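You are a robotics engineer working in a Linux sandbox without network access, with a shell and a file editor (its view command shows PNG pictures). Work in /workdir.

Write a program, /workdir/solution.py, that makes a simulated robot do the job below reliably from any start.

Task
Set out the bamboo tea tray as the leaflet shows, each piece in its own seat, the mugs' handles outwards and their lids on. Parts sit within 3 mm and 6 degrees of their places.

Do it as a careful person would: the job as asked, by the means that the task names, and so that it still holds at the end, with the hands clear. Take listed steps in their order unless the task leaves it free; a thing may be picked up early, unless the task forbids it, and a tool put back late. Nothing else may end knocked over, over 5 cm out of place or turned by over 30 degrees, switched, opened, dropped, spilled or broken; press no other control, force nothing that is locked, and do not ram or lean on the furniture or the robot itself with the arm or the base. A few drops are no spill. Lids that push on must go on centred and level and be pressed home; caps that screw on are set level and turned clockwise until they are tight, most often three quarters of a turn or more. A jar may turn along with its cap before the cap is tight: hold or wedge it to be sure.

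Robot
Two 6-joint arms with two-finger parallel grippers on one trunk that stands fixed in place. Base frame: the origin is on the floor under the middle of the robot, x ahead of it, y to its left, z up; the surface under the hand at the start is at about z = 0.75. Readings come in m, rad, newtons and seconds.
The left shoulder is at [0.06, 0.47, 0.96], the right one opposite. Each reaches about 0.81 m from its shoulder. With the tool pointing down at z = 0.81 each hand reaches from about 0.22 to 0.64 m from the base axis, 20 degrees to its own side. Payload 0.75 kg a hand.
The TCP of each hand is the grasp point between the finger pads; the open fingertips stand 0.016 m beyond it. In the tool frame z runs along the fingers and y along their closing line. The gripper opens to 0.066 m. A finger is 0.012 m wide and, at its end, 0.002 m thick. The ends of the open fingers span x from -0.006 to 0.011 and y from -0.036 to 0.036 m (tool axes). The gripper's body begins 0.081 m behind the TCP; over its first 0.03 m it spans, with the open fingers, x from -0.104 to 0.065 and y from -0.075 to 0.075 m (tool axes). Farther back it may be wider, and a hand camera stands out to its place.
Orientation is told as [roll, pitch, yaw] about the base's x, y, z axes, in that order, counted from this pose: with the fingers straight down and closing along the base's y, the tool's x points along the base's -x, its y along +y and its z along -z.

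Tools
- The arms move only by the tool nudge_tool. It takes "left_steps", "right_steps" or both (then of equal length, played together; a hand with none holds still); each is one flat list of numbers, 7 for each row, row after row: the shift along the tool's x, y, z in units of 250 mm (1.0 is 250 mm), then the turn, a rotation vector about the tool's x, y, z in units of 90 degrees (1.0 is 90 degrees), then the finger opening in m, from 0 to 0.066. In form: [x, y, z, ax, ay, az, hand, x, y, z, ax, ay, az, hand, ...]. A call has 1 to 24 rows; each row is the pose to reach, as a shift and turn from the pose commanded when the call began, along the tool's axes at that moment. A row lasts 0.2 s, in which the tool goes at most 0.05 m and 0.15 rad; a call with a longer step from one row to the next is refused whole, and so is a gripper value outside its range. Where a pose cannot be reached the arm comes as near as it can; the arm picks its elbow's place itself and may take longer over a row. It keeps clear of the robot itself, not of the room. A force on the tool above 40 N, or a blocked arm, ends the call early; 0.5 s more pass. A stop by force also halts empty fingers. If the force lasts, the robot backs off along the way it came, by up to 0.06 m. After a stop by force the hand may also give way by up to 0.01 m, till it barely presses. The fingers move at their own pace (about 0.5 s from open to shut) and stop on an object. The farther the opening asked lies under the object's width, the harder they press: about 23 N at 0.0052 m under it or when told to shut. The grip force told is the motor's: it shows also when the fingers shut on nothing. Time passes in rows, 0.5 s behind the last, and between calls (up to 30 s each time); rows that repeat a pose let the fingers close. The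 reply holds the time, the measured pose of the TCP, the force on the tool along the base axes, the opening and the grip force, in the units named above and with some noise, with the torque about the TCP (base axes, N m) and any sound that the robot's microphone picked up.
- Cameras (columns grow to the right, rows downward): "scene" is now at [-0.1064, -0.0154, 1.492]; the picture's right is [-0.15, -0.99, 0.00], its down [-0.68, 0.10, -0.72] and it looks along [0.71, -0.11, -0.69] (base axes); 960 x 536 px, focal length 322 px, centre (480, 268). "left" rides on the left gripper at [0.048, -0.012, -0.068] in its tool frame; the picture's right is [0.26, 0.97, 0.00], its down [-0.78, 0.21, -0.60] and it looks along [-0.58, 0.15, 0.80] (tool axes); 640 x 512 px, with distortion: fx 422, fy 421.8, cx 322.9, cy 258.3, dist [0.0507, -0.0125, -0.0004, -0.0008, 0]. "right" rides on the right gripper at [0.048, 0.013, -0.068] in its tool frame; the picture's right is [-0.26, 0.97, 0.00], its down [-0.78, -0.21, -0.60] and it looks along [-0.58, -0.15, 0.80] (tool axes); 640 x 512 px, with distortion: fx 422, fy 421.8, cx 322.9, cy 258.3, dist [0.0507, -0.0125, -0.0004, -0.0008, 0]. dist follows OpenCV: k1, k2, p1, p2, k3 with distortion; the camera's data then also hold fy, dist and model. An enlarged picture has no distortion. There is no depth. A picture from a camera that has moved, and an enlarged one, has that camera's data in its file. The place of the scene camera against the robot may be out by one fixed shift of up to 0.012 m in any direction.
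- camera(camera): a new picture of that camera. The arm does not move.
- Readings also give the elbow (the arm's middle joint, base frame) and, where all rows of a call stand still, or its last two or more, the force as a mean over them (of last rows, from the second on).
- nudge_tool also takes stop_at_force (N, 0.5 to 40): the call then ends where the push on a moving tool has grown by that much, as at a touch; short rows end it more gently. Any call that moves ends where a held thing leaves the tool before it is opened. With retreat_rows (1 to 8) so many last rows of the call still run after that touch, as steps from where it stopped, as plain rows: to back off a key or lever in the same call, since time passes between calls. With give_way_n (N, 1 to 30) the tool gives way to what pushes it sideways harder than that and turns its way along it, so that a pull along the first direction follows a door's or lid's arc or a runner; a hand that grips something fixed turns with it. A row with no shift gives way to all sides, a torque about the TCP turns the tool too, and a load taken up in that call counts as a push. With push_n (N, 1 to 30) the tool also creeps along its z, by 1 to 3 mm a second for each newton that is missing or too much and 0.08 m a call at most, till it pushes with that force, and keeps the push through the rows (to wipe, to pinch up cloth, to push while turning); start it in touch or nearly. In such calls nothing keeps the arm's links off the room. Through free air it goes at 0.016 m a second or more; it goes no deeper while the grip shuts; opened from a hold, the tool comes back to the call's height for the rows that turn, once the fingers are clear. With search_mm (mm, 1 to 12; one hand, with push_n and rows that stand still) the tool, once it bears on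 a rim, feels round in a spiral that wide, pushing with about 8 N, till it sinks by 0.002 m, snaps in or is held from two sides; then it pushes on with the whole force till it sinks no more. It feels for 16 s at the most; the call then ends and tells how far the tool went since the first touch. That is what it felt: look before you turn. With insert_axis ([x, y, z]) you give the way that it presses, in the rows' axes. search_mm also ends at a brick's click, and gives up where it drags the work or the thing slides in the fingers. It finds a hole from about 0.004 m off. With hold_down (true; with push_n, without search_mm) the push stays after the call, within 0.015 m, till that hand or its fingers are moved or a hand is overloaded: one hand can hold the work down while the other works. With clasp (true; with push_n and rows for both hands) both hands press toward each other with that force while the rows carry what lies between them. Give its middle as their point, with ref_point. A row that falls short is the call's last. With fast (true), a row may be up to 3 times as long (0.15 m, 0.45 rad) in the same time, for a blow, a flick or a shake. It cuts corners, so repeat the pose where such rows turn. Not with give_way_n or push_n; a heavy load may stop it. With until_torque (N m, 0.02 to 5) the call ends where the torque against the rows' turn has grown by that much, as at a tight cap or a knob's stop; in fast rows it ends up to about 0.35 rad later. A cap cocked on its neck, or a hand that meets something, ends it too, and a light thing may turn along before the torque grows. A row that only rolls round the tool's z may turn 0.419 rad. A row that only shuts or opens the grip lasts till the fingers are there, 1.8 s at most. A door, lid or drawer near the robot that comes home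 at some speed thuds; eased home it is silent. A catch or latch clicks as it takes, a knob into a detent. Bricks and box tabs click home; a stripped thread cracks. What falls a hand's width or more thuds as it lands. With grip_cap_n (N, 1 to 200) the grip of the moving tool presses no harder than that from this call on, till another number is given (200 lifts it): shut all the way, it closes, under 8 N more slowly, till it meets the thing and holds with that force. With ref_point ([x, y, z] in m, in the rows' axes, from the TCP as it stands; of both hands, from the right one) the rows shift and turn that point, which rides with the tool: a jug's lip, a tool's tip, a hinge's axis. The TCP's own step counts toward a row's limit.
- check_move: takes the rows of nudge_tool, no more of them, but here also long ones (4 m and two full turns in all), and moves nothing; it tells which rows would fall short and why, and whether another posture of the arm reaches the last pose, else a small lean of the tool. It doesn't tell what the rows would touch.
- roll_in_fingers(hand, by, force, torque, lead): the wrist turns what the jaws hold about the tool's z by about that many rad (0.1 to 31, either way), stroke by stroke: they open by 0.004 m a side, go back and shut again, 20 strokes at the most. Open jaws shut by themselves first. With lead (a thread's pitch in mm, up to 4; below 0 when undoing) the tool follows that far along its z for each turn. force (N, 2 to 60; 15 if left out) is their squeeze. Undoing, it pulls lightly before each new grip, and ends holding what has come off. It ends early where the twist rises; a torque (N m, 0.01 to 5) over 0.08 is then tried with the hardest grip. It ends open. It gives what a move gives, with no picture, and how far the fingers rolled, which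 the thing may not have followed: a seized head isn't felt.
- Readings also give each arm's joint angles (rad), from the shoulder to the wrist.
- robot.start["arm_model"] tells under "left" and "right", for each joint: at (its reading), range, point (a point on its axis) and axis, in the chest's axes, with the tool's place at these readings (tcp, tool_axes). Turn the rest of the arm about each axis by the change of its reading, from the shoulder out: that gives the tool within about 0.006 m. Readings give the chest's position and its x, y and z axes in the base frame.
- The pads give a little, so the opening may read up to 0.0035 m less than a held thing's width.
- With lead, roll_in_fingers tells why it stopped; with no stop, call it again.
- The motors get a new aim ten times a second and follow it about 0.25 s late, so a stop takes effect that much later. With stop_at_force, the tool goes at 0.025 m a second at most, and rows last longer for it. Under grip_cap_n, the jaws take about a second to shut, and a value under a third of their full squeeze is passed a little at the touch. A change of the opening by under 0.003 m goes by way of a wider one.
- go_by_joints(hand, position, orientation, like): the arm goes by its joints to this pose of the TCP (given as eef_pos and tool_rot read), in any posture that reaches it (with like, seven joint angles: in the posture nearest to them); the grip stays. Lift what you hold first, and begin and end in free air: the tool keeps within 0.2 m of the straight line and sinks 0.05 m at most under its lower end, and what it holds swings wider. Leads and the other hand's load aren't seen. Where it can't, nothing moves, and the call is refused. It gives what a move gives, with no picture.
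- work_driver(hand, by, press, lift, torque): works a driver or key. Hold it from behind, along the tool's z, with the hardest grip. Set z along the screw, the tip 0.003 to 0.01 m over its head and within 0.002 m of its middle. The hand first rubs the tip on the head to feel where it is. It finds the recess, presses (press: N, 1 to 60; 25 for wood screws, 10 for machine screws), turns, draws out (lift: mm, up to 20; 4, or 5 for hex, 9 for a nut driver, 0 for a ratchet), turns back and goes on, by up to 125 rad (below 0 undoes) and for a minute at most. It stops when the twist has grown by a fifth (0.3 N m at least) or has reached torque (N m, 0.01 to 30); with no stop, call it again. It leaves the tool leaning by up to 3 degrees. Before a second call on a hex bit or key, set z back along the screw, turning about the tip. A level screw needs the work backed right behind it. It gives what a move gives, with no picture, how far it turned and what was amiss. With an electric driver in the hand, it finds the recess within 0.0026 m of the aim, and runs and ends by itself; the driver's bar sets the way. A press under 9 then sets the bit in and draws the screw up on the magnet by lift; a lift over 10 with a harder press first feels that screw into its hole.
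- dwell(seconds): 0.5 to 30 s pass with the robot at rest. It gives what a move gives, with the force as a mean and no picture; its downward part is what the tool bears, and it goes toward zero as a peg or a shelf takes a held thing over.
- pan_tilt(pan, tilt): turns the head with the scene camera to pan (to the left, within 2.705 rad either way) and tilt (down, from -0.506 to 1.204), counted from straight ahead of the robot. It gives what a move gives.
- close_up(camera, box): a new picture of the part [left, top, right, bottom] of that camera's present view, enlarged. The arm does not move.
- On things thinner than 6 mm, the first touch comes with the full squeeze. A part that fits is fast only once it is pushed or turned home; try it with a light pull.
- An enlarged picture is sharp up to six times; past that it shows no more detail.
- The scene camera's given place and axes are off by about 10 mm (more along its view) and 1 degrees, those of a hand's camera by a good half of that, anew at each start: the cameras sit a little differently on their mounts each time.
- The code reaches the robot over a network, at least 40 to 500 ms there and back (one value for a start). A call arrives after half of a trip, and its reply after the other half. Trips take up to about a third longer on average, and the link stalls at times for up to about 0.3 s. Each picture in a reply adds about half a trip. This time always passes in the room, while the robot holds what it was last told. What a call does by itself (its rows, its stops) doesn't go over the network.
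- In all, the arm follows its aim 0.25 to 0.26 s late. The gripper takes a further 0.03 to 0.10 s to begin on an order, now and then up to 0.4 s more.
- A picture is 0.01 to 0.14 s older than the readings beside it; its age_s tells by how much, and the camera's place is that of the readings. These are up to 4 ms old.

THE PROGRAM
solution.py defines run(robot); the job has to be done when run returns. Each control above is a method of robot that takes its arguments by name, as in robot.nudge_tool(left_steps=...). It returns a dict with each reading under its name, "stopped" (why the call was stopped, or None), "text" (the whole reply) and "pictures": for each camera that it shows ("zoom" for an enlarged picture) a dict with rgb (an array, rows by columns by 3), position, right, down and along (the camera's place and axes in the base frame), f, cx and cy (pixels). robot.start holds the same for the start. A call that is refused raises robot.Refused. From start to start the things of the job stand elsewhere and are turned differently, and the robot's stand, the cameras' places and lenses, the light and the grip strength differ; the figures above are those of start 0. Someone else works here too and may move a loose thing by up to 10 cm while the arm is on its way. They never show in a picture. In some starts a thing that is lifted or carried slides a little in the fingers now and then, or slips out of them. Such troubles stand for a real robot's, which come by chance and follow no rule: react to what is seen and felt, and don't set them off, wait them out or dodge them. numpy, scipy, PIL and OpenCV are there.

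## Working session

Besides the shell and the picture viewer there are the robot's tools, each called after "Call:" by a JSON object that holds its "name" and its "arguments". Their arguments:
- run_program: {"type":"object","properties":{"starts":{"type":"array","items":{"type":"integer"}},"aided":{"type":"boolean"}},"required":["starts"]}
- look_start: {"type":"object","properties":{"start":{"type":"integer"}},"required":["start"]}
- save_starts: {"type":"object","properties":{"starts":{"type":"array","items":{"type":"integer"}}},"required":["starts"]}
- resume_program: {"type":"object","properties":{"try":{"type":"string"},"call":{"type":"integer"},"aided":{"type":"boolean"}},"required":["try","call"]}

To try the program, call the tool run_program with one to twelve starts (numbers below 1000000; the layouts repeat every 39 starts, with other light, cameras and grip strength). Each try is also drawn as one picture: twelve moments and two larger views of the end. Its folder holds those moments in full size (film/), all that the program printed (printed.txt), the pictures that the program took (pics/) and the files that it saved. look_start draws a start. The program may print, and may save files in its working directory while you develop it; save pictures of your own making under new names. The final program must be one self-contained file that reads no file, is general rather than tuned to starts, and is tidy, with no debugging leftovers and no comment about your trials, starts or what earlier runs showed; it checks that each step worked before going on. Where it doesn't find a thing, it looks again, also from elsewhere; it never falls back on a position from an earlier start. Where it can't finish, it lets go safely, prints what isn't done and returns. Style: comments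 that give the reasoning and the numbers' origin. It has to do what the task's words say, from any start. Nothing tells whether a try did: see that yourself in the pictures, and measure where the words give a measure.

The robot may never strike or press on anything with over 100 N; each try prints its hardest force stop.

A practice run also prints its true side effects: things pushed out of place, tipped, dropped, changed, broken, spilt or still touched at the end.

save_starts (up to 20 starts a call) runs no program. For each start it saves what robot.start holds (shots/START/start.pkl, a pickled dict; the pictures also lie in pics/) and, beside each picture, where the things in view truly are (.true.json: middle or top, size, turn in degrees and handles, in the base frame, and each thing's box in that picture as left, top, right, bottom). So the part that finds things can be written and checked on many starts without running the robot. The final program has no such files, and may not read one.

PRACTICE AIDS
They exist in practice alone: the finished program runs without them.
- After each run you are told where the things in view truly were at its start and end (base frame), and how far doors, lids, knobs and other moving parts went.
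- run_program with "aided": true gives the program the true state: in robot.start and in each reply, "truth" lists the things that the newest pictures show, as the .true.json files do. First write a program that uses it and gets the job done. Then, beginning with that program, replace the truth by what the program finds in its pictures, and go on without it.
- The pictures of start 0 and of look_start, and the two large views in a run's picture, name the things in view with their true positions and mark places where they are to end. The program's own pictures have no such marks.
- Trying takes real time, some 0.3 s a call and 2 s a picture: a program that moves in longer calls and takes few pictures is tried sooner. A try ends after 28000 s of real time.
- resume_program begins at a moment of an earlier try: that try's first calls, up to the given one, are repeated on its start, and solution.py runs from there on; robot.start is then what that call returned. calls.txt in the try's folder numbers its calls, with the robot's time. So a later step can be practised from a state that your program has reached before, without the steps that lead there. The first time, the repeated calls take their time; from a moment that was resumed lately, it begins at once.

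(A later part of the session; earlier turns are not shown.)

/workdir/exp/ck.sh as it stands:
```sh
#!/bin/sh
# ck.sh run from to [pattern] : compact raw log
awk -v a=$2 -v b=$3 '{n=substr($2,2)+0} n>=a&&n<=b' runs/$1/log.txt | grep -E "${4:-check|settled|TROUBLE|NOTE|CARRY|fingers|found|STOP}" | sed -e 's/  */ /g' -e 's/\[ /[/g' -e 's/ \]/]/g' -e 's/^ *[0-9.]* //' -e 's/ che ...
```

View /workdir/tmp/b.png

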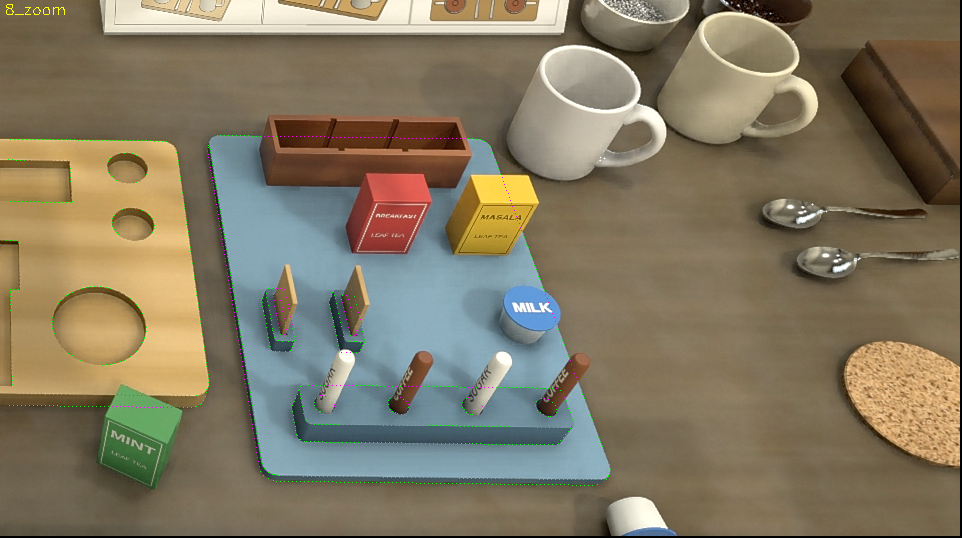

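```bash
cd /workdir && sh exp/ck.sh 018_start23 518 530 "see|found|refind|NOTE" | cut -c1-110 | head -20; python3 exp/ov.py 018_start23 1 0 465 520 523 ; cat src/g_search.py
```

```text
c518 see 518_left tra:0.95 rigmat:0.85 grecar:0.93 org:0.79 redcar:0.99
c523 see 523_right rigmat:0.87 tra:0.88 redcar:0.98 yelcar:0.96 mil:0.80
c523 found milk 0.64 [538.1 -462.8 770.9] tilt 83 
c525 see 525_right rigmat:0.89 yelcar:0.97 mil:0.26!
c527 see 527_right yelcar:0.88 rigmat:0.99 mil:0.26!
c527 refind milk False cpu 0.4
c527 NOTE clearing None cpu 0.0
c527 NOTE uncovering mug


# --------------------------------------------------------------------------
# Finding things whose place is not known.  Colour tells where to try, outlines
# of the ways a thing can lie are slid over these spots, and the best are fitted.
# --------------------------------------------------------------------------

# Each paint's two hue numbers and their scatter, measured inside fitted outlines.
# The first three are the backdrop, by which a camera's colour cast is judged.
HUES = {COUNTER: (0.26, 0.06, 0.06, 0.025), BAMBOO: (0.49, 0.11, 0.08, 0.03),
        FELT: (-0.28, 0.06, 0.05, 0.025), WOOD: (0.60, -0.035, 0.2, 0.04),
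        CHINA: (0.02, 0.03, 0.10, 0.025), FOIL: (-0.66, 0.03, 0.12, 0.04),
        RED: (0.74, -0.32, 0.18, 0.08), YELLOW: (0.92, 0.35, 0.15, 0.07),
        GREEN: (-0.05, 0.46, 0.12, 0.10)}
# Leans in degrees, each with the number of directions to try it in: upright,
# then lying or propped on a mat's edge, then propped on anything.
LEANS = ([(0, 1)], [(0, 1), (16, 6)], [(32, 9), (50, 12)])


@functools.cache
def stances(kind, stage):
    """The orientations to try for a thing at a stage of the search."""
    if kind.is_board:
        return [turn(a * Z) for a in np.arange(-30, 31, 3) * DEG]
    step = min(13 * MM / kind.mesh.radius, 20 * DEG) * (1.5 if stage == 2 else 1.0)
    yaws = np.linspace(0, 2 * np.pi, 2 * round(np.pi / step), endpoint=False)
    found = {}
    for rest, (lean, count) in itertools.product(kind.rests[:1 if stage == 0 else 9], LEANS[stage]):
        for way, yaw in itertools.product(np.arange(count) * 2 * np.pi / count, yaws):
            rot = turn(lean * DEG * (turn(way * Z) @ X)) @ turn(yaw * Z) @ upright_turn(rest)
            if kind.spins == 0 or kind.twins:
                key = 4 * rot[:, 2]
            elif kind.name in ("spoon", "organiser"):  # a long thing's roll hardly shows
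                key = np.concatenate([rest, 7 * rot[:, kind.spins - 1]])
            else:
                key = 4 * np.concatenate([np.outer(axis, axis).ravel() for axis in rot.T])
            found.setdefault(tuple(np.round(key, 0) + 0.0), rot)
    return list(found.values())


def silhouette(view, bodies):
    """The pixels that some bodies cover."""
    mask = np.zeros(view.size[::-1], np.uint8)
    for body in bodies:
        points, triangles = apply(body.pose, body.mesh.points), body.mesh.triangles
        corners = np.round(view.pixels(points).clip(-9e3, 9e3)).astype(np.int32)[triangles]
        shown = (view.local(points)[triangles, 2].min(axis=1) > 0.003) & np.all(
            (corners.max(axis=1) >= 0) & (corners.min(axis=1) < view.size), axis=1)
        for triangle in corners[shown]:
            cv2.fillConvexPoly(mask, triangle, 1)
    return mask


def widened(mask, pixels):
    return cv2.dilate(mask, np.ones((2 * pixels + 1,) * 2, np.uint8))


class Search:
    """One picture, made ready for looking for things in it."""

    WAYS = 8  # directions of edges

    def __init__(self, view, scene):
        self.view, self.scene = view, scene
        light, hue = brightness_and_hue(log_colour(cv2.GaussianBlur(view.soft, (0, 0), 0.5)))
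        grid = np.moveaxis(np.indices(view.size // 4), 0, -1).swapaxes(0, 1) * 4 + 1.5
        foot, top = (view.on_level(grid, TABLE_Z + z) for z in (0, 70 * MM))
        area = scene.on_counter(foot) | scene.on_counter(top) & (foot[..., 0] > top[..., 0] - 0.1)
        area &= view.rays(grid) @ view.pose[2, :3] < 0
        self.free = cv2.resize(area.astype(np.uint8), view.size, interpolation=cv2.INTER_NEAREST) > 0
        self.cover([body for body in scene.bodies() if body not in scene.boards])
        self.explained = np.zeros(self.free.shape, np.uint8)
        for board in scene.boards:
            if board.known:
                u, v = np.round(Edges(view, board, [], 2.0, 3000).pixels).astype(int).T
                self.explained[v, u] = 1
        self.explained = widened(self.explained, 2)
        hue = (hue - self.colour_cast(hue[self.free][::7])).astype(np.float32)
        near = np.array([1 / (1 + ((hue[..., 0] - a) / wide) ** 2 / 3
                              + ((hue[..., 1] - b) / narrow) ** 2 / 3) ** 4
                         for a, b, wide, narrow in HUES.values()])
        self.paints = dict(zip(HUES, (near / (near.sum(axis=0) + 0.005)).astype(np.float16)))
        layers = np.dstack([light, 1.6 * hue]).astype(np.float32)
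        dx, dy = (cv2.Sobel(layers, cv2.CV_32F, k, 1 - k) / 4 for k in (1, 0))
        steps = np.array([np.sum((float(np.cos(a)) * dx + float(np.sin(a)) * dy) ** 2, axis=-1)
                          for a in np.arange(self.WAYS) * np.pi / self.WAYS])
        strongest = steps.max(axis=0) + 1e-9
        self.steps = (255 * (steps / strongest) ** 4 * strongest / (strongest + 0.07 ** 2)).astype(np.uint8)

    @staticmethod
    def colour_cast(hues):
        """The least shift that brings the most pixels onto the backdrop's hues."""
        counts = np.histogram2d(*hues.T, bins=(200, 100), range=((-1, 1), (-0.5, 0.5)))[0]
        counts = np.sqrt(cv2.GaussianBlur(counts, (0, 0), 1.5, sigmaY=3) / max(len(hues), 1))
        i, j = np.mgrid[-22:23, -12:13]
        score = sum(counts[i + round(100 * a) + 100, j + round(100 * b) + 50]
                    for a, b, _, _ in list(HUES.values())[:3]) * np.exp(-(i ** 2 + j ** 2) / 900)
        return (np.array([i.flat[score.argmax()], j.flat[score.argmax()]]) + 0.5) / 100

    def cover(self, bodies):
        self.free &= widened(silhouette(self.view, bodies), 1) == 0

    def paint_of(self, colours):
        return sum(self.paints[colour].astype(np.float32) for colour in colours) * self.free

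    def painted(self, kind, pose):
        """How much more of a thing's colour there is inside its outline than just outside."""
        inside = silhouette(self.view, [Body(kind.mesh, pose)])
        around = (widened(inside, 5) > widened(inside, 2)) & self.free
        paint, shown = self.paint_of(kind.colours), (inside > 0) & self.free
        return (paint[shown].sum() / max(shown.sum(), 0.3 * inside.sum(), 1)
                - paint[around].sum() / max(around.sum(), 1))

    def spots(self, kind, most):
        """Pixels about which there is much of a thing's colour, each with its promise."""
        view = self.view
        scale = view.focal / np.linalg.norm(view.on_level(view.centre, TABLE_Z + kind.mesh.middle[2])
                                            - view.pose[:3, 3])
        shrink = max(1.0, scale * kind.girth / 6)
        reach = scale * kind.mesh.radius / shrink
        for colour in kind.colours:
            paint = cv2.resize(self.paint_of([colour]), None, fx=1 / shrink, fy=1 / shrink,
                               interpolation=cv2.INTER_AREA)
            # Colour that goes on far beyond the thing's size belongs to something larger.
            paint = (cv2.GaussianBlur(paint, (0, 0), 0.25 * scale * kind.girth / shrink)
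                     - (not kind.is_board) * cv2.GaussianBlur(paint, (0, 0), reach))
            for _ in range(most):
                _, top, _, at = cv2.minMaxLoc(paint)
                if top < 0.13:
                    break
                cv2.circle(paint, at, round(reach), 0, -1)
                pixel = np.minimum((np.array(at) + 0.5) * shrink, view.size - 1)
                whole = view.inside(pixel, 0.7 * reach * shrink)
                yield top * (1.0 if whole else 0.5) * (1.0 if colour == kind.colours[0] else 0.6), pixel

    def resting(self, kind, rot, pixel):
        """The pose in which a thing lies on what is under it, with its middle at a pixel."""
        middle = rot @ kind.mesh.middle
        height = TABLE_Z + middle[2] - (kind.skin @ rot[2]).min()
        height -= self.scene.gap(kind, pose_of(rot, self.view.on_level(pixel, height) - middle))
        return pose_of(rot, self.view.on_level(pixel, height) - middle)

    def guesses(self, kind, spot, stage):
        """The best few poses about a spot, by how their outlines and colour suit the picture."""
        view = self.view
        level = self.resting(kind, np.eye(3), spot)
        radius = view.focal * kind.mesh.radius / view.local(apply(level, kind.mesh.middle))[2]
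        pitch, half = max(radius / 22, 1.0), 56  # a window about the spot, one cell per pitch
        width = 2 * half + 1
        warp = np.column_stack([pitch * np.eye(2), spot - half * pitch])

        def window(image):
            cut = cv2.warpAffine(image, warp, (width, width),
                                 flags=cv2.INTER_NEAREST | cv2.WARP_INVERSE_MAP)
            return cv2.GaussianBlur(cut.astype(np.float32), (0, 0), 0.8)

        def cells(points):
            return (np.round((view.pixels(points) - spot) / pitch).clip(-35, 35).astype(int)
                    + half) @ [1, width]

        steps = np.ravel([window(widened(step, round(pitch / 2))) for step in self.steps]) / 255
        paint = window(self.paint_of(kind.colours)).ravel()
        shifts = np.array([(u, v) for u in range(-20, 21) for v in range(-20, 21)
                           if u * u + v * v < 400 and (u + v) % 2 == 0])
        moves, inner, scored = shifts @ [1, width], kind.skin[::len(kind.skin) // 30], []
        for rot in stances(kind, stage):
            middle = rot @ kind.mesh.middle
            height = level[2, 3] + middle[2] - (kind.skin @ rot[2]).min()
            pose = pose_of(rot, view.on_level(spot, height) - middle)
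            points, normals = outline_points(view, Body(kind.mesh, pose), 2.0, 70)
            if len(points) > 10:
                ways = np.round(np.arctan2(normals[:, 1], normals[:, 0]) * self.WAYS / np.pi)
                edge = cells(points) + ways.astype(int) % self.WAYS * width ** 2
                score = (steps[edge[:, None] + moves].mean(axis=0)
                         + 0.5 * paint[cells(apply(pose, inner))[:, None] + moves].mean(axis=0))
                scored.append((score.max(), rot, spot + pitch * shifts[score.argmax()]))
        scored.sort(key=lambda entry: -entry[0])
        chosen = [(rot, pixel) for _, rot, pixel in scored if rot[2, 2] > 0.9][:1]
        for _, rot, pixel in scored:
            if len(chosen) < 2 + 2 * stage and all(kind.apart(rot, r) > 25 * DEG for r, _ in chosen):
                chosen.append((rot, pixel))
        return [self.resting(kind, rot, pixel) for rot, pixel in chosen]

    def tried(self, kind, pose, prior):
        """A fit, with a merit that also asks for the right colour and for room to lie there."""
        link = np.linalg.solve(twist_map(pose), self.view.camera.sway())
        if not self.scene.tray.known:  # till then the camera's own place is in doubt too
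            prior = prior + link @ self.scene.belief.cov @ link.T
        fit = Fit(self.view, kind.mesh, pose, prior, self.scene.bodies())
        fit.view, fit.merit = self.view, 0.0
        if fit.support > 0.3 and self.scene.has_room(kind, fit.pose):
            u, v = np.round(fit.pixels).clip(0, self.view.size - 1).astype(int).T
            fresh = 1 - np.average(self.explained[v, u], weights=fit.confirmed)
            whole = self.view.inside(self.view.pixels(apply(fit.pose, kind.skin))).mean()
            fit.merit = fit.support * np.prod(np.clip(
                [self.painted(kind, fit.pose) / kind.plain, 0.55 + fit.count / fit.total,
                 1.4 * fresh, 0.1 + whole + 0.4 * kind.is_board], 0, 1))
        return fit

    def best(self, kind, spot, stage):
        """The fit about a spot that explains the most of the picture's edges."""
        prior = spreads(7 * DEG, 3 * MM, kind.mesh.middle)
        if kind.is_board:
            prior = spreads([0.005, 0.005, 0.04], [8 * MM, 8 * MM, 2 * MM])
        elif stage == 0:
            prior = spreads(np.array([1.5, 1.5, 7]) * DEG, np.array([3, 3, 1.5]) * MM, kind.mesh.middle)
        fits = [self.tried(kind, pose, prior) for pose in self.guesses(kind, spot, stage)]
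        best = max(fits, key=Fit.evidence, default=None)
        if best and best.merit > 0.45:
            fits += [self.tried(kind, best.pose @ twin, prior) for twin in kind.twins]
        return max(fits, key=Fit.evidence, default=None)Traceback (most recent call last):
  File "/workdir/exp/ov.py", line 27, in <module>
    raw=t.endswith('r'); d=L[int(t.rstrip('r'))]; v,B,F,V=scene_of(run,d); bs=[b for n,b in B]
                           ~^^^^^^^^^^^^^^^^^^^^
KeyError: 520
```

View /workdir/tmp/a.png

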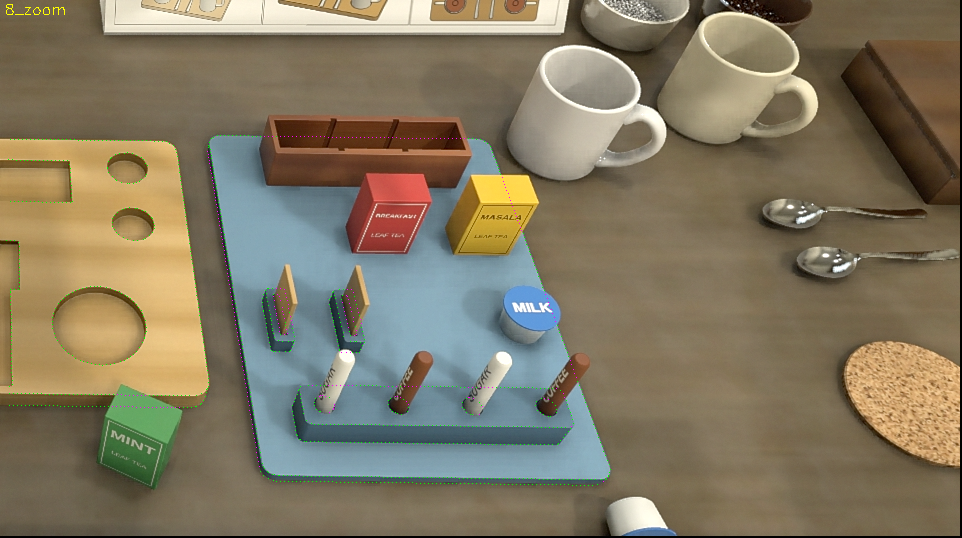

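```bash
cd /workdir && python3 exp/ov.py 018_start23 1 0 465 523 525 && python3 - <<'E'
import cv2,glob
g=sorted(glob.glob('/workdir/runs/018_start23/pics/*scene.png'))
print(len(g),g[:4])
a=cv2.imread('/workdir/tmp/a.png'); b=cv2.imread(g[2])
import numpy as np
w=a.shape[1]; b=np.pad(b,((0,0),(0,w-b.shape[1]),(0,0)))
cv2.imwrite('/workdir/tmp/a.png',np.vstack([a,b]))
E
```

```text
20 ['/workdir/runs/018_start23/pics/000_scene.png', '/workdir/runs/018_start23/pics/005_scene.png', '/workdir/runs/018_start23/pics/010_scene.png', '/workdir/runs/018_start23/pics/052_scene.png']
```

View /workdir/tmp/a.png

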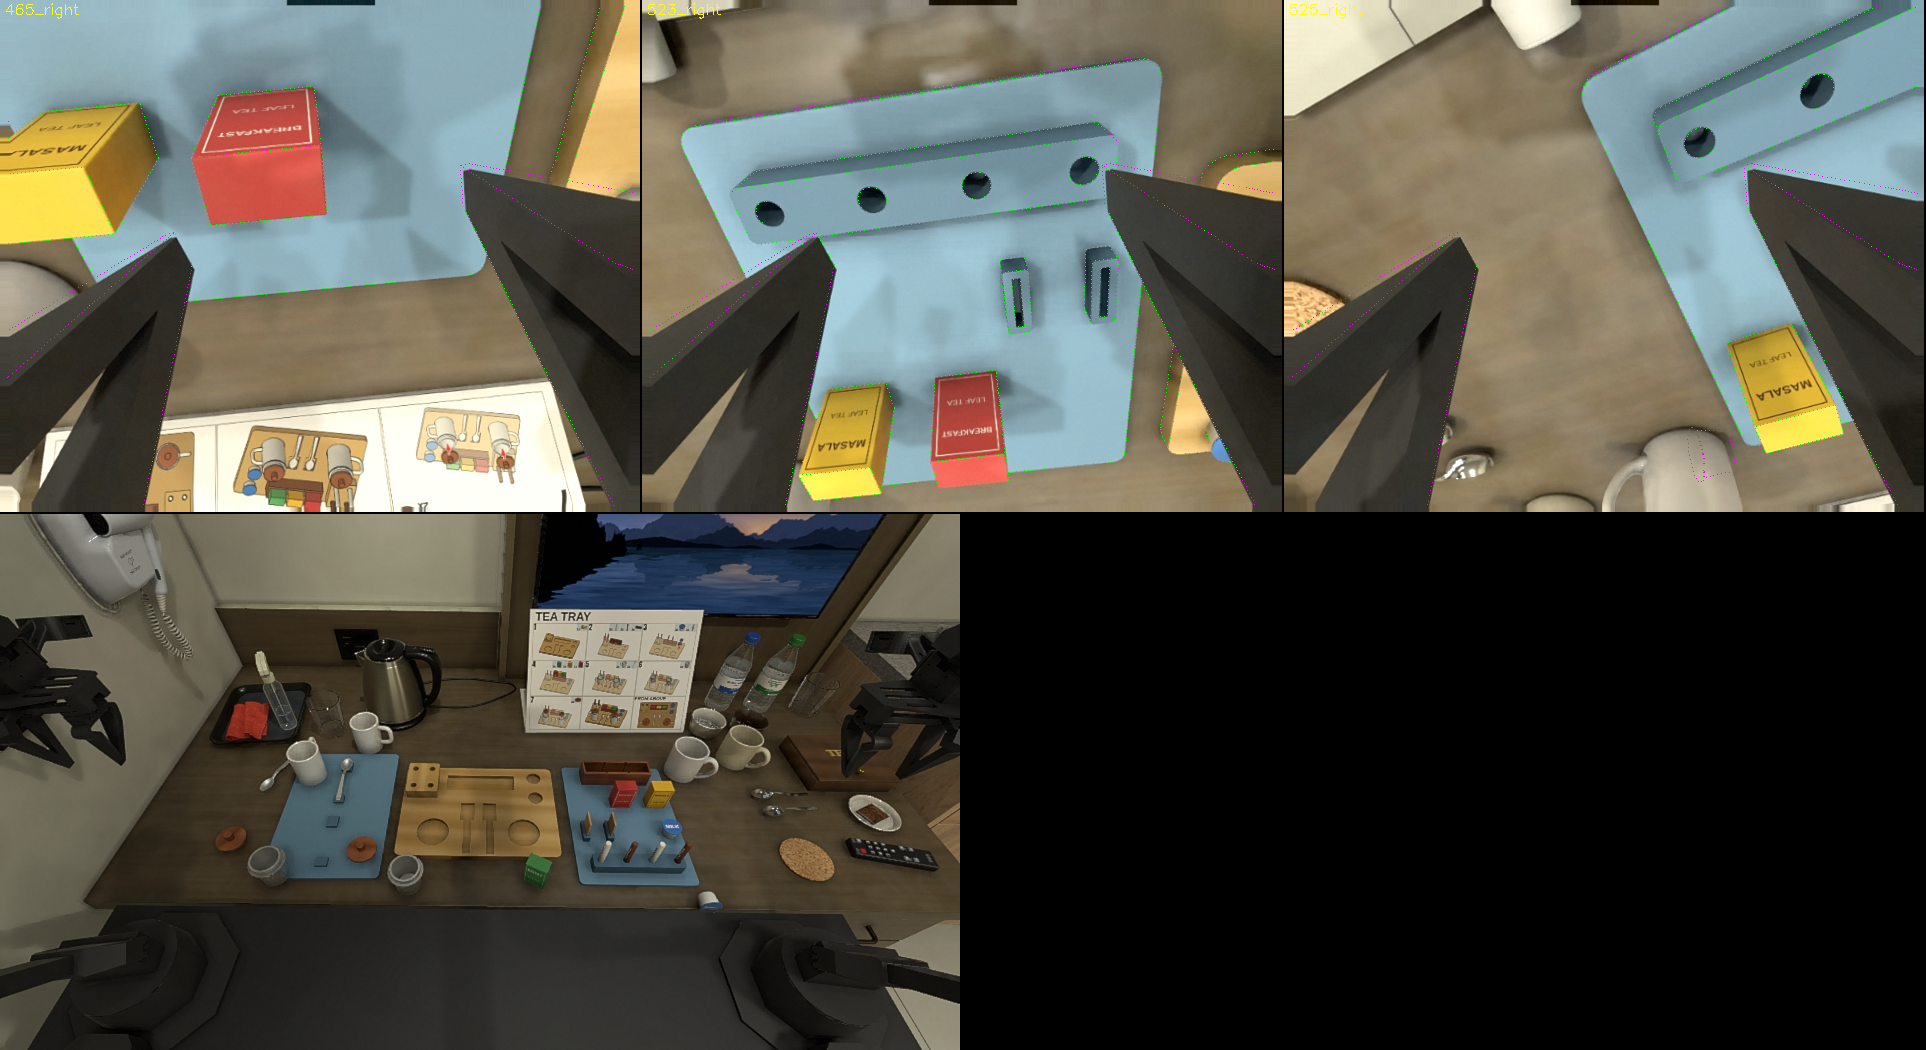

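```bash
cd /workdir && sh exp/ck.sh 018_start22 1085 1110 "see" | sed -e 's/ tra:[0-9.]*//' | tr ' ' '\n' | grep -E "^c1|inf|lid|div" | tr '\n' ' ' | sed 's/c1/\nc1/g'; echo; sh exp/ck.sh 018_start22 691 832 "check|TROUBLE|CARRY|fingers|found|NOTE|settled" | cut -c1-140
```

```text
c1085 inf:0.71 lid:0.74 inf:0.62 div:0.96 lid: 
c1090 
c1092 div:0.89 
c1094 div:0.84 inf:0.69 lid:0.79 
c1096 inf:0.45! lid:0.82 
c1098 inf:0.49! lid:0.78 
c1100 inf:0.20! lid:0.68 inf:0.50! lid:0.88 
c1102 inf:0.30! lid:0.67 inf:0.63 
c1109 inf:0.55 
c1109 inf:0.55 lid:0.80 
c1109 lid:0.88 
c1109 inf:0.51 
c1109 inf:0.54 lid:0.81 
c1109 lid:0.87 
c691 T 0.94 s[-0.8 0. 0.1 -0.6 1.2 1.1] 
c691 CARRY spoon [357.9 322.9 770.2] tilt 1 seat [-50. -24. 11.] left cost 1.4 w5 pad[13. 0. 8.7] lean 10>10 seat drop 0 cpu 242
c698 T 0.87 
c701 fingers l asked 0.0 read 4.9
c703 TROUBLE in move stopped in row 17 (left hand): the held thing left the tool; the commanded pose is now the measured one
c708 fingers l asked 10.0 read 9.9
c716 found spoon 0.94 [390. 131.8 791.8] tilt 3 
c717 CARRY spoon [390. 131.8 791.8] tilt 3 seat [-50. -24. 11.] left cost 1.3 w5 pad[13. 0. 8.7] lean 7>10 seat drop 0 cpu 252
c722 T 0.85 
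c723 NOTE rethink in pick 
c723 CARRY spoon [396.4 133.3 782.7] tilt 3 seat [-50. -24. 11.] left cost 2.3 w6 pad[0. 0. 8.2] lean 3>0 seat drop 0 cpu 254
c728 T 0.71 
c733 fingers l asked 0.0 read 0.1
c733 TROUBLE in pick the left hand missed the spoon
c734 fingers l asked 10.1 read 10.0
c741 CARRY spoon [397. 133.7 781.6] tilt 2 seat [-50. -24. 11.] left cost 2.6 w7 pad[-16.3 0. 8.7] lean 9>10 seat drop 0 cpu 260
c748 T 0.74 
c751 fingers l asked 0.0 read 0.3
c751 TROUBLE in pick the left hand missed the spoon
c752 fingers l asked 10.3 read 10.2
c761 CARRY spoon [397.7 133.9 780.6] tilt 1 seat [-50. -24. 11.] left cost 3.4 w7 pad[-16.3 0. 8.7] lean 9>10 seat drop 0 cpu 267
c766 T 0.88 
c770 fingers l asked 0.0 read 0.0
c770 TROUBLE in pick the left hand missed the spoon
c771 fingers l asked 10.0 read 10.1
c778 CARRY spoon [398. 133.9 780.] tilt 2 seat [-50. -24. 11.] left cost 3.6 w6 pad[0. 0. 8.2] lean 2>0 seat drop 0 cpu 275
c785 T 0.77 
c788 fingers l asked 0.0 read 0.0
c788 TROUBLE in pick the left hand missed the spoon
c789 fingers l asked 10.0 read 10.0
c798 CARRY spoon [399.4 134.3 778.2] tilt 1 seat [-50. -24. 11.] left cost 4.1 w5 pad[13. 0. 8.7] lean 9>10 seat drop 0 cpu 284
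c803 T 0.89 
c806 fingers l asked 0.0 read 4.9
c813 T 0.92 h[0.4 -0.6 0. 0.3 0.6 -0.4] s[0.2 0.6 0. 1.3 0.7 32.2] 
c817 T 0.92 h[-0.1 1.4 0.1 1. 0.1 -2.8] s[-0.4 -1.9 -0.2 1. 1.1 5.7] 
c821 S [0.1 0.1 -0.1 -0.7 0.6 12.]
c824 T 0.79 h[-0.3 1.4 0.6 0.6 0.3 -2.8] s[-0.1 0.1 0.3 -0.4 -0.1 5.1] 
c827 T 0.74 h[0. 1.3 0.5 0.7 0.5 -2.8] s[-0. -0. -0.2 0.9 -1.5 0.9] 
c828 fingers l asked 15.3 read 14.8
c832 T 0.94 s[0.3 1.3 -0.3 0.4 -0.9 1.4] 
c832 CARRY mug [574. 516. 792.9] tilt 0 seat [-62. -96. 8.] left cost 1.9 w5 pad[-21.1 22.7 73.2] lean 20>20 seat drop 0 cpu 297
```

```bash
cd /workdir && cat src/n_carry.py
```

```text
# --------------------------------------------------------------------------
# Handling one piece.
# --------------------------------------------------------------------------

class Rethink(Exception):
    """Nothing is amiss, but a closer look has outdated the plan."""


class Carry:
    HOVER = 22 * MM  # over a piece or a rim, before a look has refined the estimate

    def __init__(self, moves, eyes, route):
        self.moves, self.eyes, self.scene = moves, eyes, eyes.scene
        self.piece, self.seat, self.watcher = route.piece, route.seat, None
        self.inside = False  # whether the piece may be between its seat's walls

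    def run(self, leg):
        """Picks the piece up and sets it down; a grip that turns out otherwise gets a new route."""
        if not self.moves.arms[leg.side].held:
            self.pick(leg)
        for _ in range(6):
            try:
                if leg.taker:
                    self.pass_over(leg)
                    leg = leg.taker
                return self.put_down(leg)
            except Rethink:
                leg = Route(self.scene, self.piece, self.seat, self.moves.rng).first_leg()
                if not leg:
                    break
        raise Trouble(f"the {self.piece.name} cannot be set down as it is held")

    def way_out(self, pose, tool, width):
        """The direction in which open fingers leave the piece: out of a hollow, else upward."""
        if width < 7 * MM and self.piece.name in ("mug", "organiser"):
            return pose[:3, 2]
        return unit(Z - tool[2, 1] * tool[:3, 1])

    def above(self, pose, tool, width):
        """Two tool poses on the way to a grip: clear of the piece's top, and just short of it."""
        near = shifted(tool, 16 * MM * self.way_out(pose, tool, width))
        top = apply(pose, self.piece.kind.skin)[:, 2].max()
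        return shifted(near, max(top + self.HOVER - apply(near, PAD)[2], 8 * MM) * Z), near

    def gripped_now(self, leg):
        """The pose in which a leg's grip will hold the piece, by the latest estimate."""
        now = self.piece.kind.aligned(self.piece.pose, leg.origin)
        if np.linalg.norm(now[:3, 3] - leg.origin[:3, 3]) > 8 * MM or turn_angle(now, leg.origin) > 0.2:
            raise Rethink
        return now @ inv(leg.origin) @ leg.gripped

    def close_on(self, arm, leg, pose):
        """Shuts the fingers and checks by their width that they hold the piece."""
        piece = self.piece
        arm.set_fingers(0)
        if not max(leg.width - 6 * MM, 0.2 * MM) < arm.width < leg.width + 3 * MM:
            piece.misses += 1
            raise Trouble(f"the {arm.side} hand missed the {piece.name}")
        arm.held, arm.held_width, arm.linkage.load = piece, arm.width, piece.kind.mass
        piece.handled, piece.toppled = True, False
        across = arm.pose[:3, 1]  # the pads have centred it between them
        piece.put(shifted(pose, -across * (across @ arm.miss(pose @ leg.grip))),
                  piece.slack(1 * DEG, 0.3 * MM), arm.linkage)
        piece.loosen(piece.nudge(1.6))

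    def pick(self, leg):
        arm, piece = self.moves.arms[leg.side], self.piece
        piece.tried_grips.append(leg.grip)
        self.moves.make_way_for(arm, piece.middle)
        arm.opening = leg.first_opening
        self.moves.travel(arm, self.above(leg.gripped, leg.gripped @ leg.grip, leg.width)[0])
        if not self.eyes.glance():
            raise Trouble("something has been moved")
        view = arm.view()
        if self.scene.observe(view).get(piece) is not None and not self.scene.refind(view, piece):
            raise Trouble(f"the {piece.name} is not where it was")
        if self.seat.holds(piece):
            raise Rethink
        pose = self.gripped_now(leg)
        hover, near = self.above(pose, pose @ leg.grip, leg.width)
        arm.glide([hover, near], Arm.APPROACH)
        try:
            if self.eyes.check(arm, piece, closely=False) is False:
                raise Trouble(f"the {piece.name} is not where it was")
            pose = self.gripped_now(leg)
        except Rethink:
            arm.glide([hover], Arm.APPROACH)
            raise
        tool = pose @ leg.grip
        arm.reach_in(self.above(pose, tool, leg.width)[1], tool)
        fast = self.scene.is_held_fast(piece)
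        self.close_on(arm, leg, pose)
        arm.glide([shifted(arm.pose, (36 if fast else 20) * MM * Z)], 2 * Arm.CREEP, free=False)

    def grip_now(self, arm, leg):
        """The tool's pose in the held piece's frame, by the latest estimate."""
        return inv(self.piece.kind.aligned(self.piece.pose, arm.pose @ inv(leg.grip))) @ arm.pose

    def check_grip(self, arm, leg):
        """A route's margins cover a grip that is off by a few degrees and millimetres."""
        if self.eyes.check(arm, self.piece, True, self.watcher) is False:
            raise Trouble(f"the {self.piece.name} is not in the {arm.side} hand as thought")
        grip = self.grip_now(arm, leg)
        if (turn_angle(grip, leg.grip) > 5 * DEG
                or np.linalg.norm(apply(grip, PAD) - apply(leg.grip, PAD)) > 3 * MM):
            tool = self.tool_at(arm, leg, leg.drop)[None]
            if leg.taker or np.isinf(effort(arm.side, tool, self.seat.depth + 15 * MM)
                                     + Terrain(self.scene, [self.piece]).crowding(arm.side, tool, leg.opening)):
                raise Rethink

    def pass_over(self, leg):
        take = leg.taker
        giver, taker = self.moves.arms[leg.side], self.moves.arms[take.side]
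        self.watcher = None
        self.moves.make_way_for(giver, leg.target[:3, 3])
        self.moves.travel(giver, leg.target @ leg.grip)
        self.check_grip(giver, leg)
        giver.glide([leg.target @ self.grip_now(giver, leg)], Arm.APPROACH)
        taker.opening = take.opening
        self.piece.tried_grips.append(take.grip)
        try:
            for back in (0.1, 0.035, 0.015, 0):
                tool = self.gripped_now(take) @ take.grip @ pose_of(pos=-back * Z)
                if back == 0.1:
                    self.moves.travel(taker, tool)
                    continue
                taker.glide([tool], Arm.APPROACH if back else Arm.CREEP * 2)
                giver.view()
                if back:
                    self.eyes.check(taker, self.piece, closely=back > 0.02)
            taker.settle(tool, 1 * MM)
            self.close_on(taker, take, self.gripped_now(take))
        except (Trouble, Rethink):
            self.withdraw(taker, take)
            raise Rethink from None
        self.withdraw(giver, leg)

    def withdraw(self, arm, leg):
        """Takes one hand away from a piece that the other holds."""
        arm.let_go(leg.opening + 4 * MM)
        if not self.moves.is_parked(arm):
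            arm.glide([arm.pose @ pose_of(pos=-0.06 * Z)], Arm.APPROACH)
            self.moves.park(arm)

    def target(self, leg):
        return self.seat.kind.aligned(self.seat.pose(), leg.target) if leg.seated else leg.target

    def tool_at(self, arm, leg, height, aside=0.0):
        """Where the hand has to be for the piece to be so high over its target.

        Between a seat's walls little of it shows, and a turn would lever the seat up.  So
        there a look may shift it by 1.5 mm and turn it by 1.5 degrees at most.
        """
        pose, grip = shifted(self.target(leg), height * Z + aside), self.grip_now(arm, leg)
        if self.inside:
            now = arm.pose @ inv(grip)
            way = pose[:3, 3] - now[:3, 3]
            excess = max(np.linalg.norm(way[:2]) / (1.5 * MM), turn_angle(now, pose) / (1.5 * DEG), 1)
            pose = between(shifted(now, way[2] * Z), pose, 1 / excess)
        return pose @ grip

    def height(self, leg):
        """How high the piece's foot is over its target; a caught, tilted one counts by its high end."""
        skin = self.piece.kind.skin
        rise = (skin[skin[:, 2] < 0.5 * MM] @ self.piece.pose[2, :3]).max()
        return self.piece.pose[2, 3] - self.target(leg)[2, 3] + max(rise - 1.2 * MM, 0)

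    def stroke(self, arm, leg, goal, aside=0.0):
        """Lowers the piece to a height, and looks how far it has come; else the hand's place tells."""
        arm.glide([self.tool_at(arm, leg, goal, aside)], Arm.CREEP, free=False)
        self.inside = self.piece.lodged = True
        self.piece.loosen(self.piece.nudge(0.5))
        self.seat.carrier().loosen(self.seat.carrier().nudge(0.3))
        self.eyes.check(arm, self.piece, False, self.watcher)
        return self.height(leg)

    def descend(self, arm, leg, rim, aside):
        """Lowers the piece past a rim, and on for as long as it follows; returns its height."""
        goal, needed, home = rim - 4 * MM, rim - 2.2 * MM, leg.drop + 2 * MM
        while True:
            height = self.stroke(arm, leg, goal if goal > home else leg.drop, aside)
            if not home < height < needed:
                break
            goal, needed, aside = height - 11 * MM, height - min(5 * MM, 0.3 * (height - leg.drop)), 0.0
        if home < height < min(home + 2.5 * MM, rim - 1.5 * MM):  # the joints' friction leaves as much
            height = self.stroke(arm, leg, leg.drop - 2 * MM)
        return height

    def insert(self, arm, leg):
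        """Lowers the piece into its seat in short strokes, each checked by a look.

        The hand scatters by half a millimetre, about as much as the tightest seats allow.
        A stroke that a rim stops presses with a few newtons only, and is tried anew, aimed against
        the way it drifted.  After the third the aim spirals outward, in case the estimate is off.
        """
        seat, piece = self.seat, self.piece
        rim, height, drift = seat.depth, seat.depth, np.zeros(3)
        for attempt in range(20):
            aside = 0.3 * MM * np.sqrt(max(attempt - 2, 0)) * turn(2.4 * attempt * Z)[0] - drift
            if attempt:
                arm.glide([shifted(arm.pose, max(rim + 6 * MM - height, 0) * Z)], 1.5 * Arm.CREEP, free=False)
                self.inside = piece.lodged = rim < seat.depth
            arm.glide([self.tool_at(arm, leg, rim + 4 * MM, aside)], 1.5 * Arm.CREEP, free=not self.inside)
            if attempt % 6 == 5:
                self.check_grip(arm, leg)
            else:
                self.eyes.check(arm, piece, attempt % 3 == 0, self.watcher)
            arm.settle(self.tool_at(arm, leg, rim + 3 * MM, aside), seat.slack,
                       apply(inv(arm.pose), piece.pose[:3, 3]), 2 if self.inside else 4)
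            height = self.descend(arm, leg, rim, aside)
            if height <= leg.drop + 2 * MM:
                return
            if height > seat.depth - 2.2 * MM:  # it met the rim after 0.6 of the stroke
                strayed = (piece.pose - self.target(leg))[:3, 3] - aside
                drift = (drift + 0.6 * np.clip(strayed * [1, 1, 0], -2.5 * MM, 2.5 * MM)) / 2
            # A piece that is stopped farther down is tried from there, and every third time from the top.
            rim = height if height < seat.depth - 8 * MM and attempt % 3 != 1 else seat.depth
        raise Trouble(f"the {piece.name} does not go into its seat")

    def put_down(self, leg):
        """Lowers the piece into its seat or onto a spot, and draws the open hand clear."""
        arm, piece = self.moves.arms[leg.side], self.piece
        carrier, depth = (self.seat.carrier(), self.seat.depth) if leg.seated else (None, 0.0)
        self.moves.make_way_for(arm, leg.target[:3, 3])
        self.moves.travel(arm, self.tool_at(arm, leg, depth + self.HOVER))
        self.watcher = None
        if leg.seated:
            lower = piece.kind.skin[piece.kind.skin[:, 2] < 14 * MM]
            self.watcher = self.moves.post_watcher(
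                arm, self.tool_at(arm, leg, depth),
                apply(shifted(leg.target, (depth + 2 * MM) * Z), lower[::len(lower) // 16 + 1]))
        self.check_grip(arm, leg)
        if not leg.seated:
            arm.glide([self.tool_at(arm, leg, height) for height in (8 * MM, 0)], Arm.CREEP, free=False)
        elif carrier.misses > 1:
            raise Trouble(f"the {carrier.name} is not where it was")
        else:
            self.insert(arm, leg)
        pose = shifted(piece.pose, (self.target(leg)[2, 3] - piece.pose[2, 3]) * Z)
        arm.let_go(leg.opening)
        piece.put(pose, piece.slack(2 * DEG, np.array([1.2, 1.2, 1.2 + 0.3 * leg.drop / MM]) * MM),
                  carrier, arm.linkage)
        arm.glide(self.above(pose, arm.pose, leg.width)[::-1], Arm.APPROACH, free=False)
        if self.eyes.check(arm, piece, True, self.watcher) is False and not self.moves.look_for(piece):
            piece.forget()
            raise Trouble(f"the {piece.name} did not stay where it was put")
        if not leg.seated:
            piece.tried_grips.clear()
```

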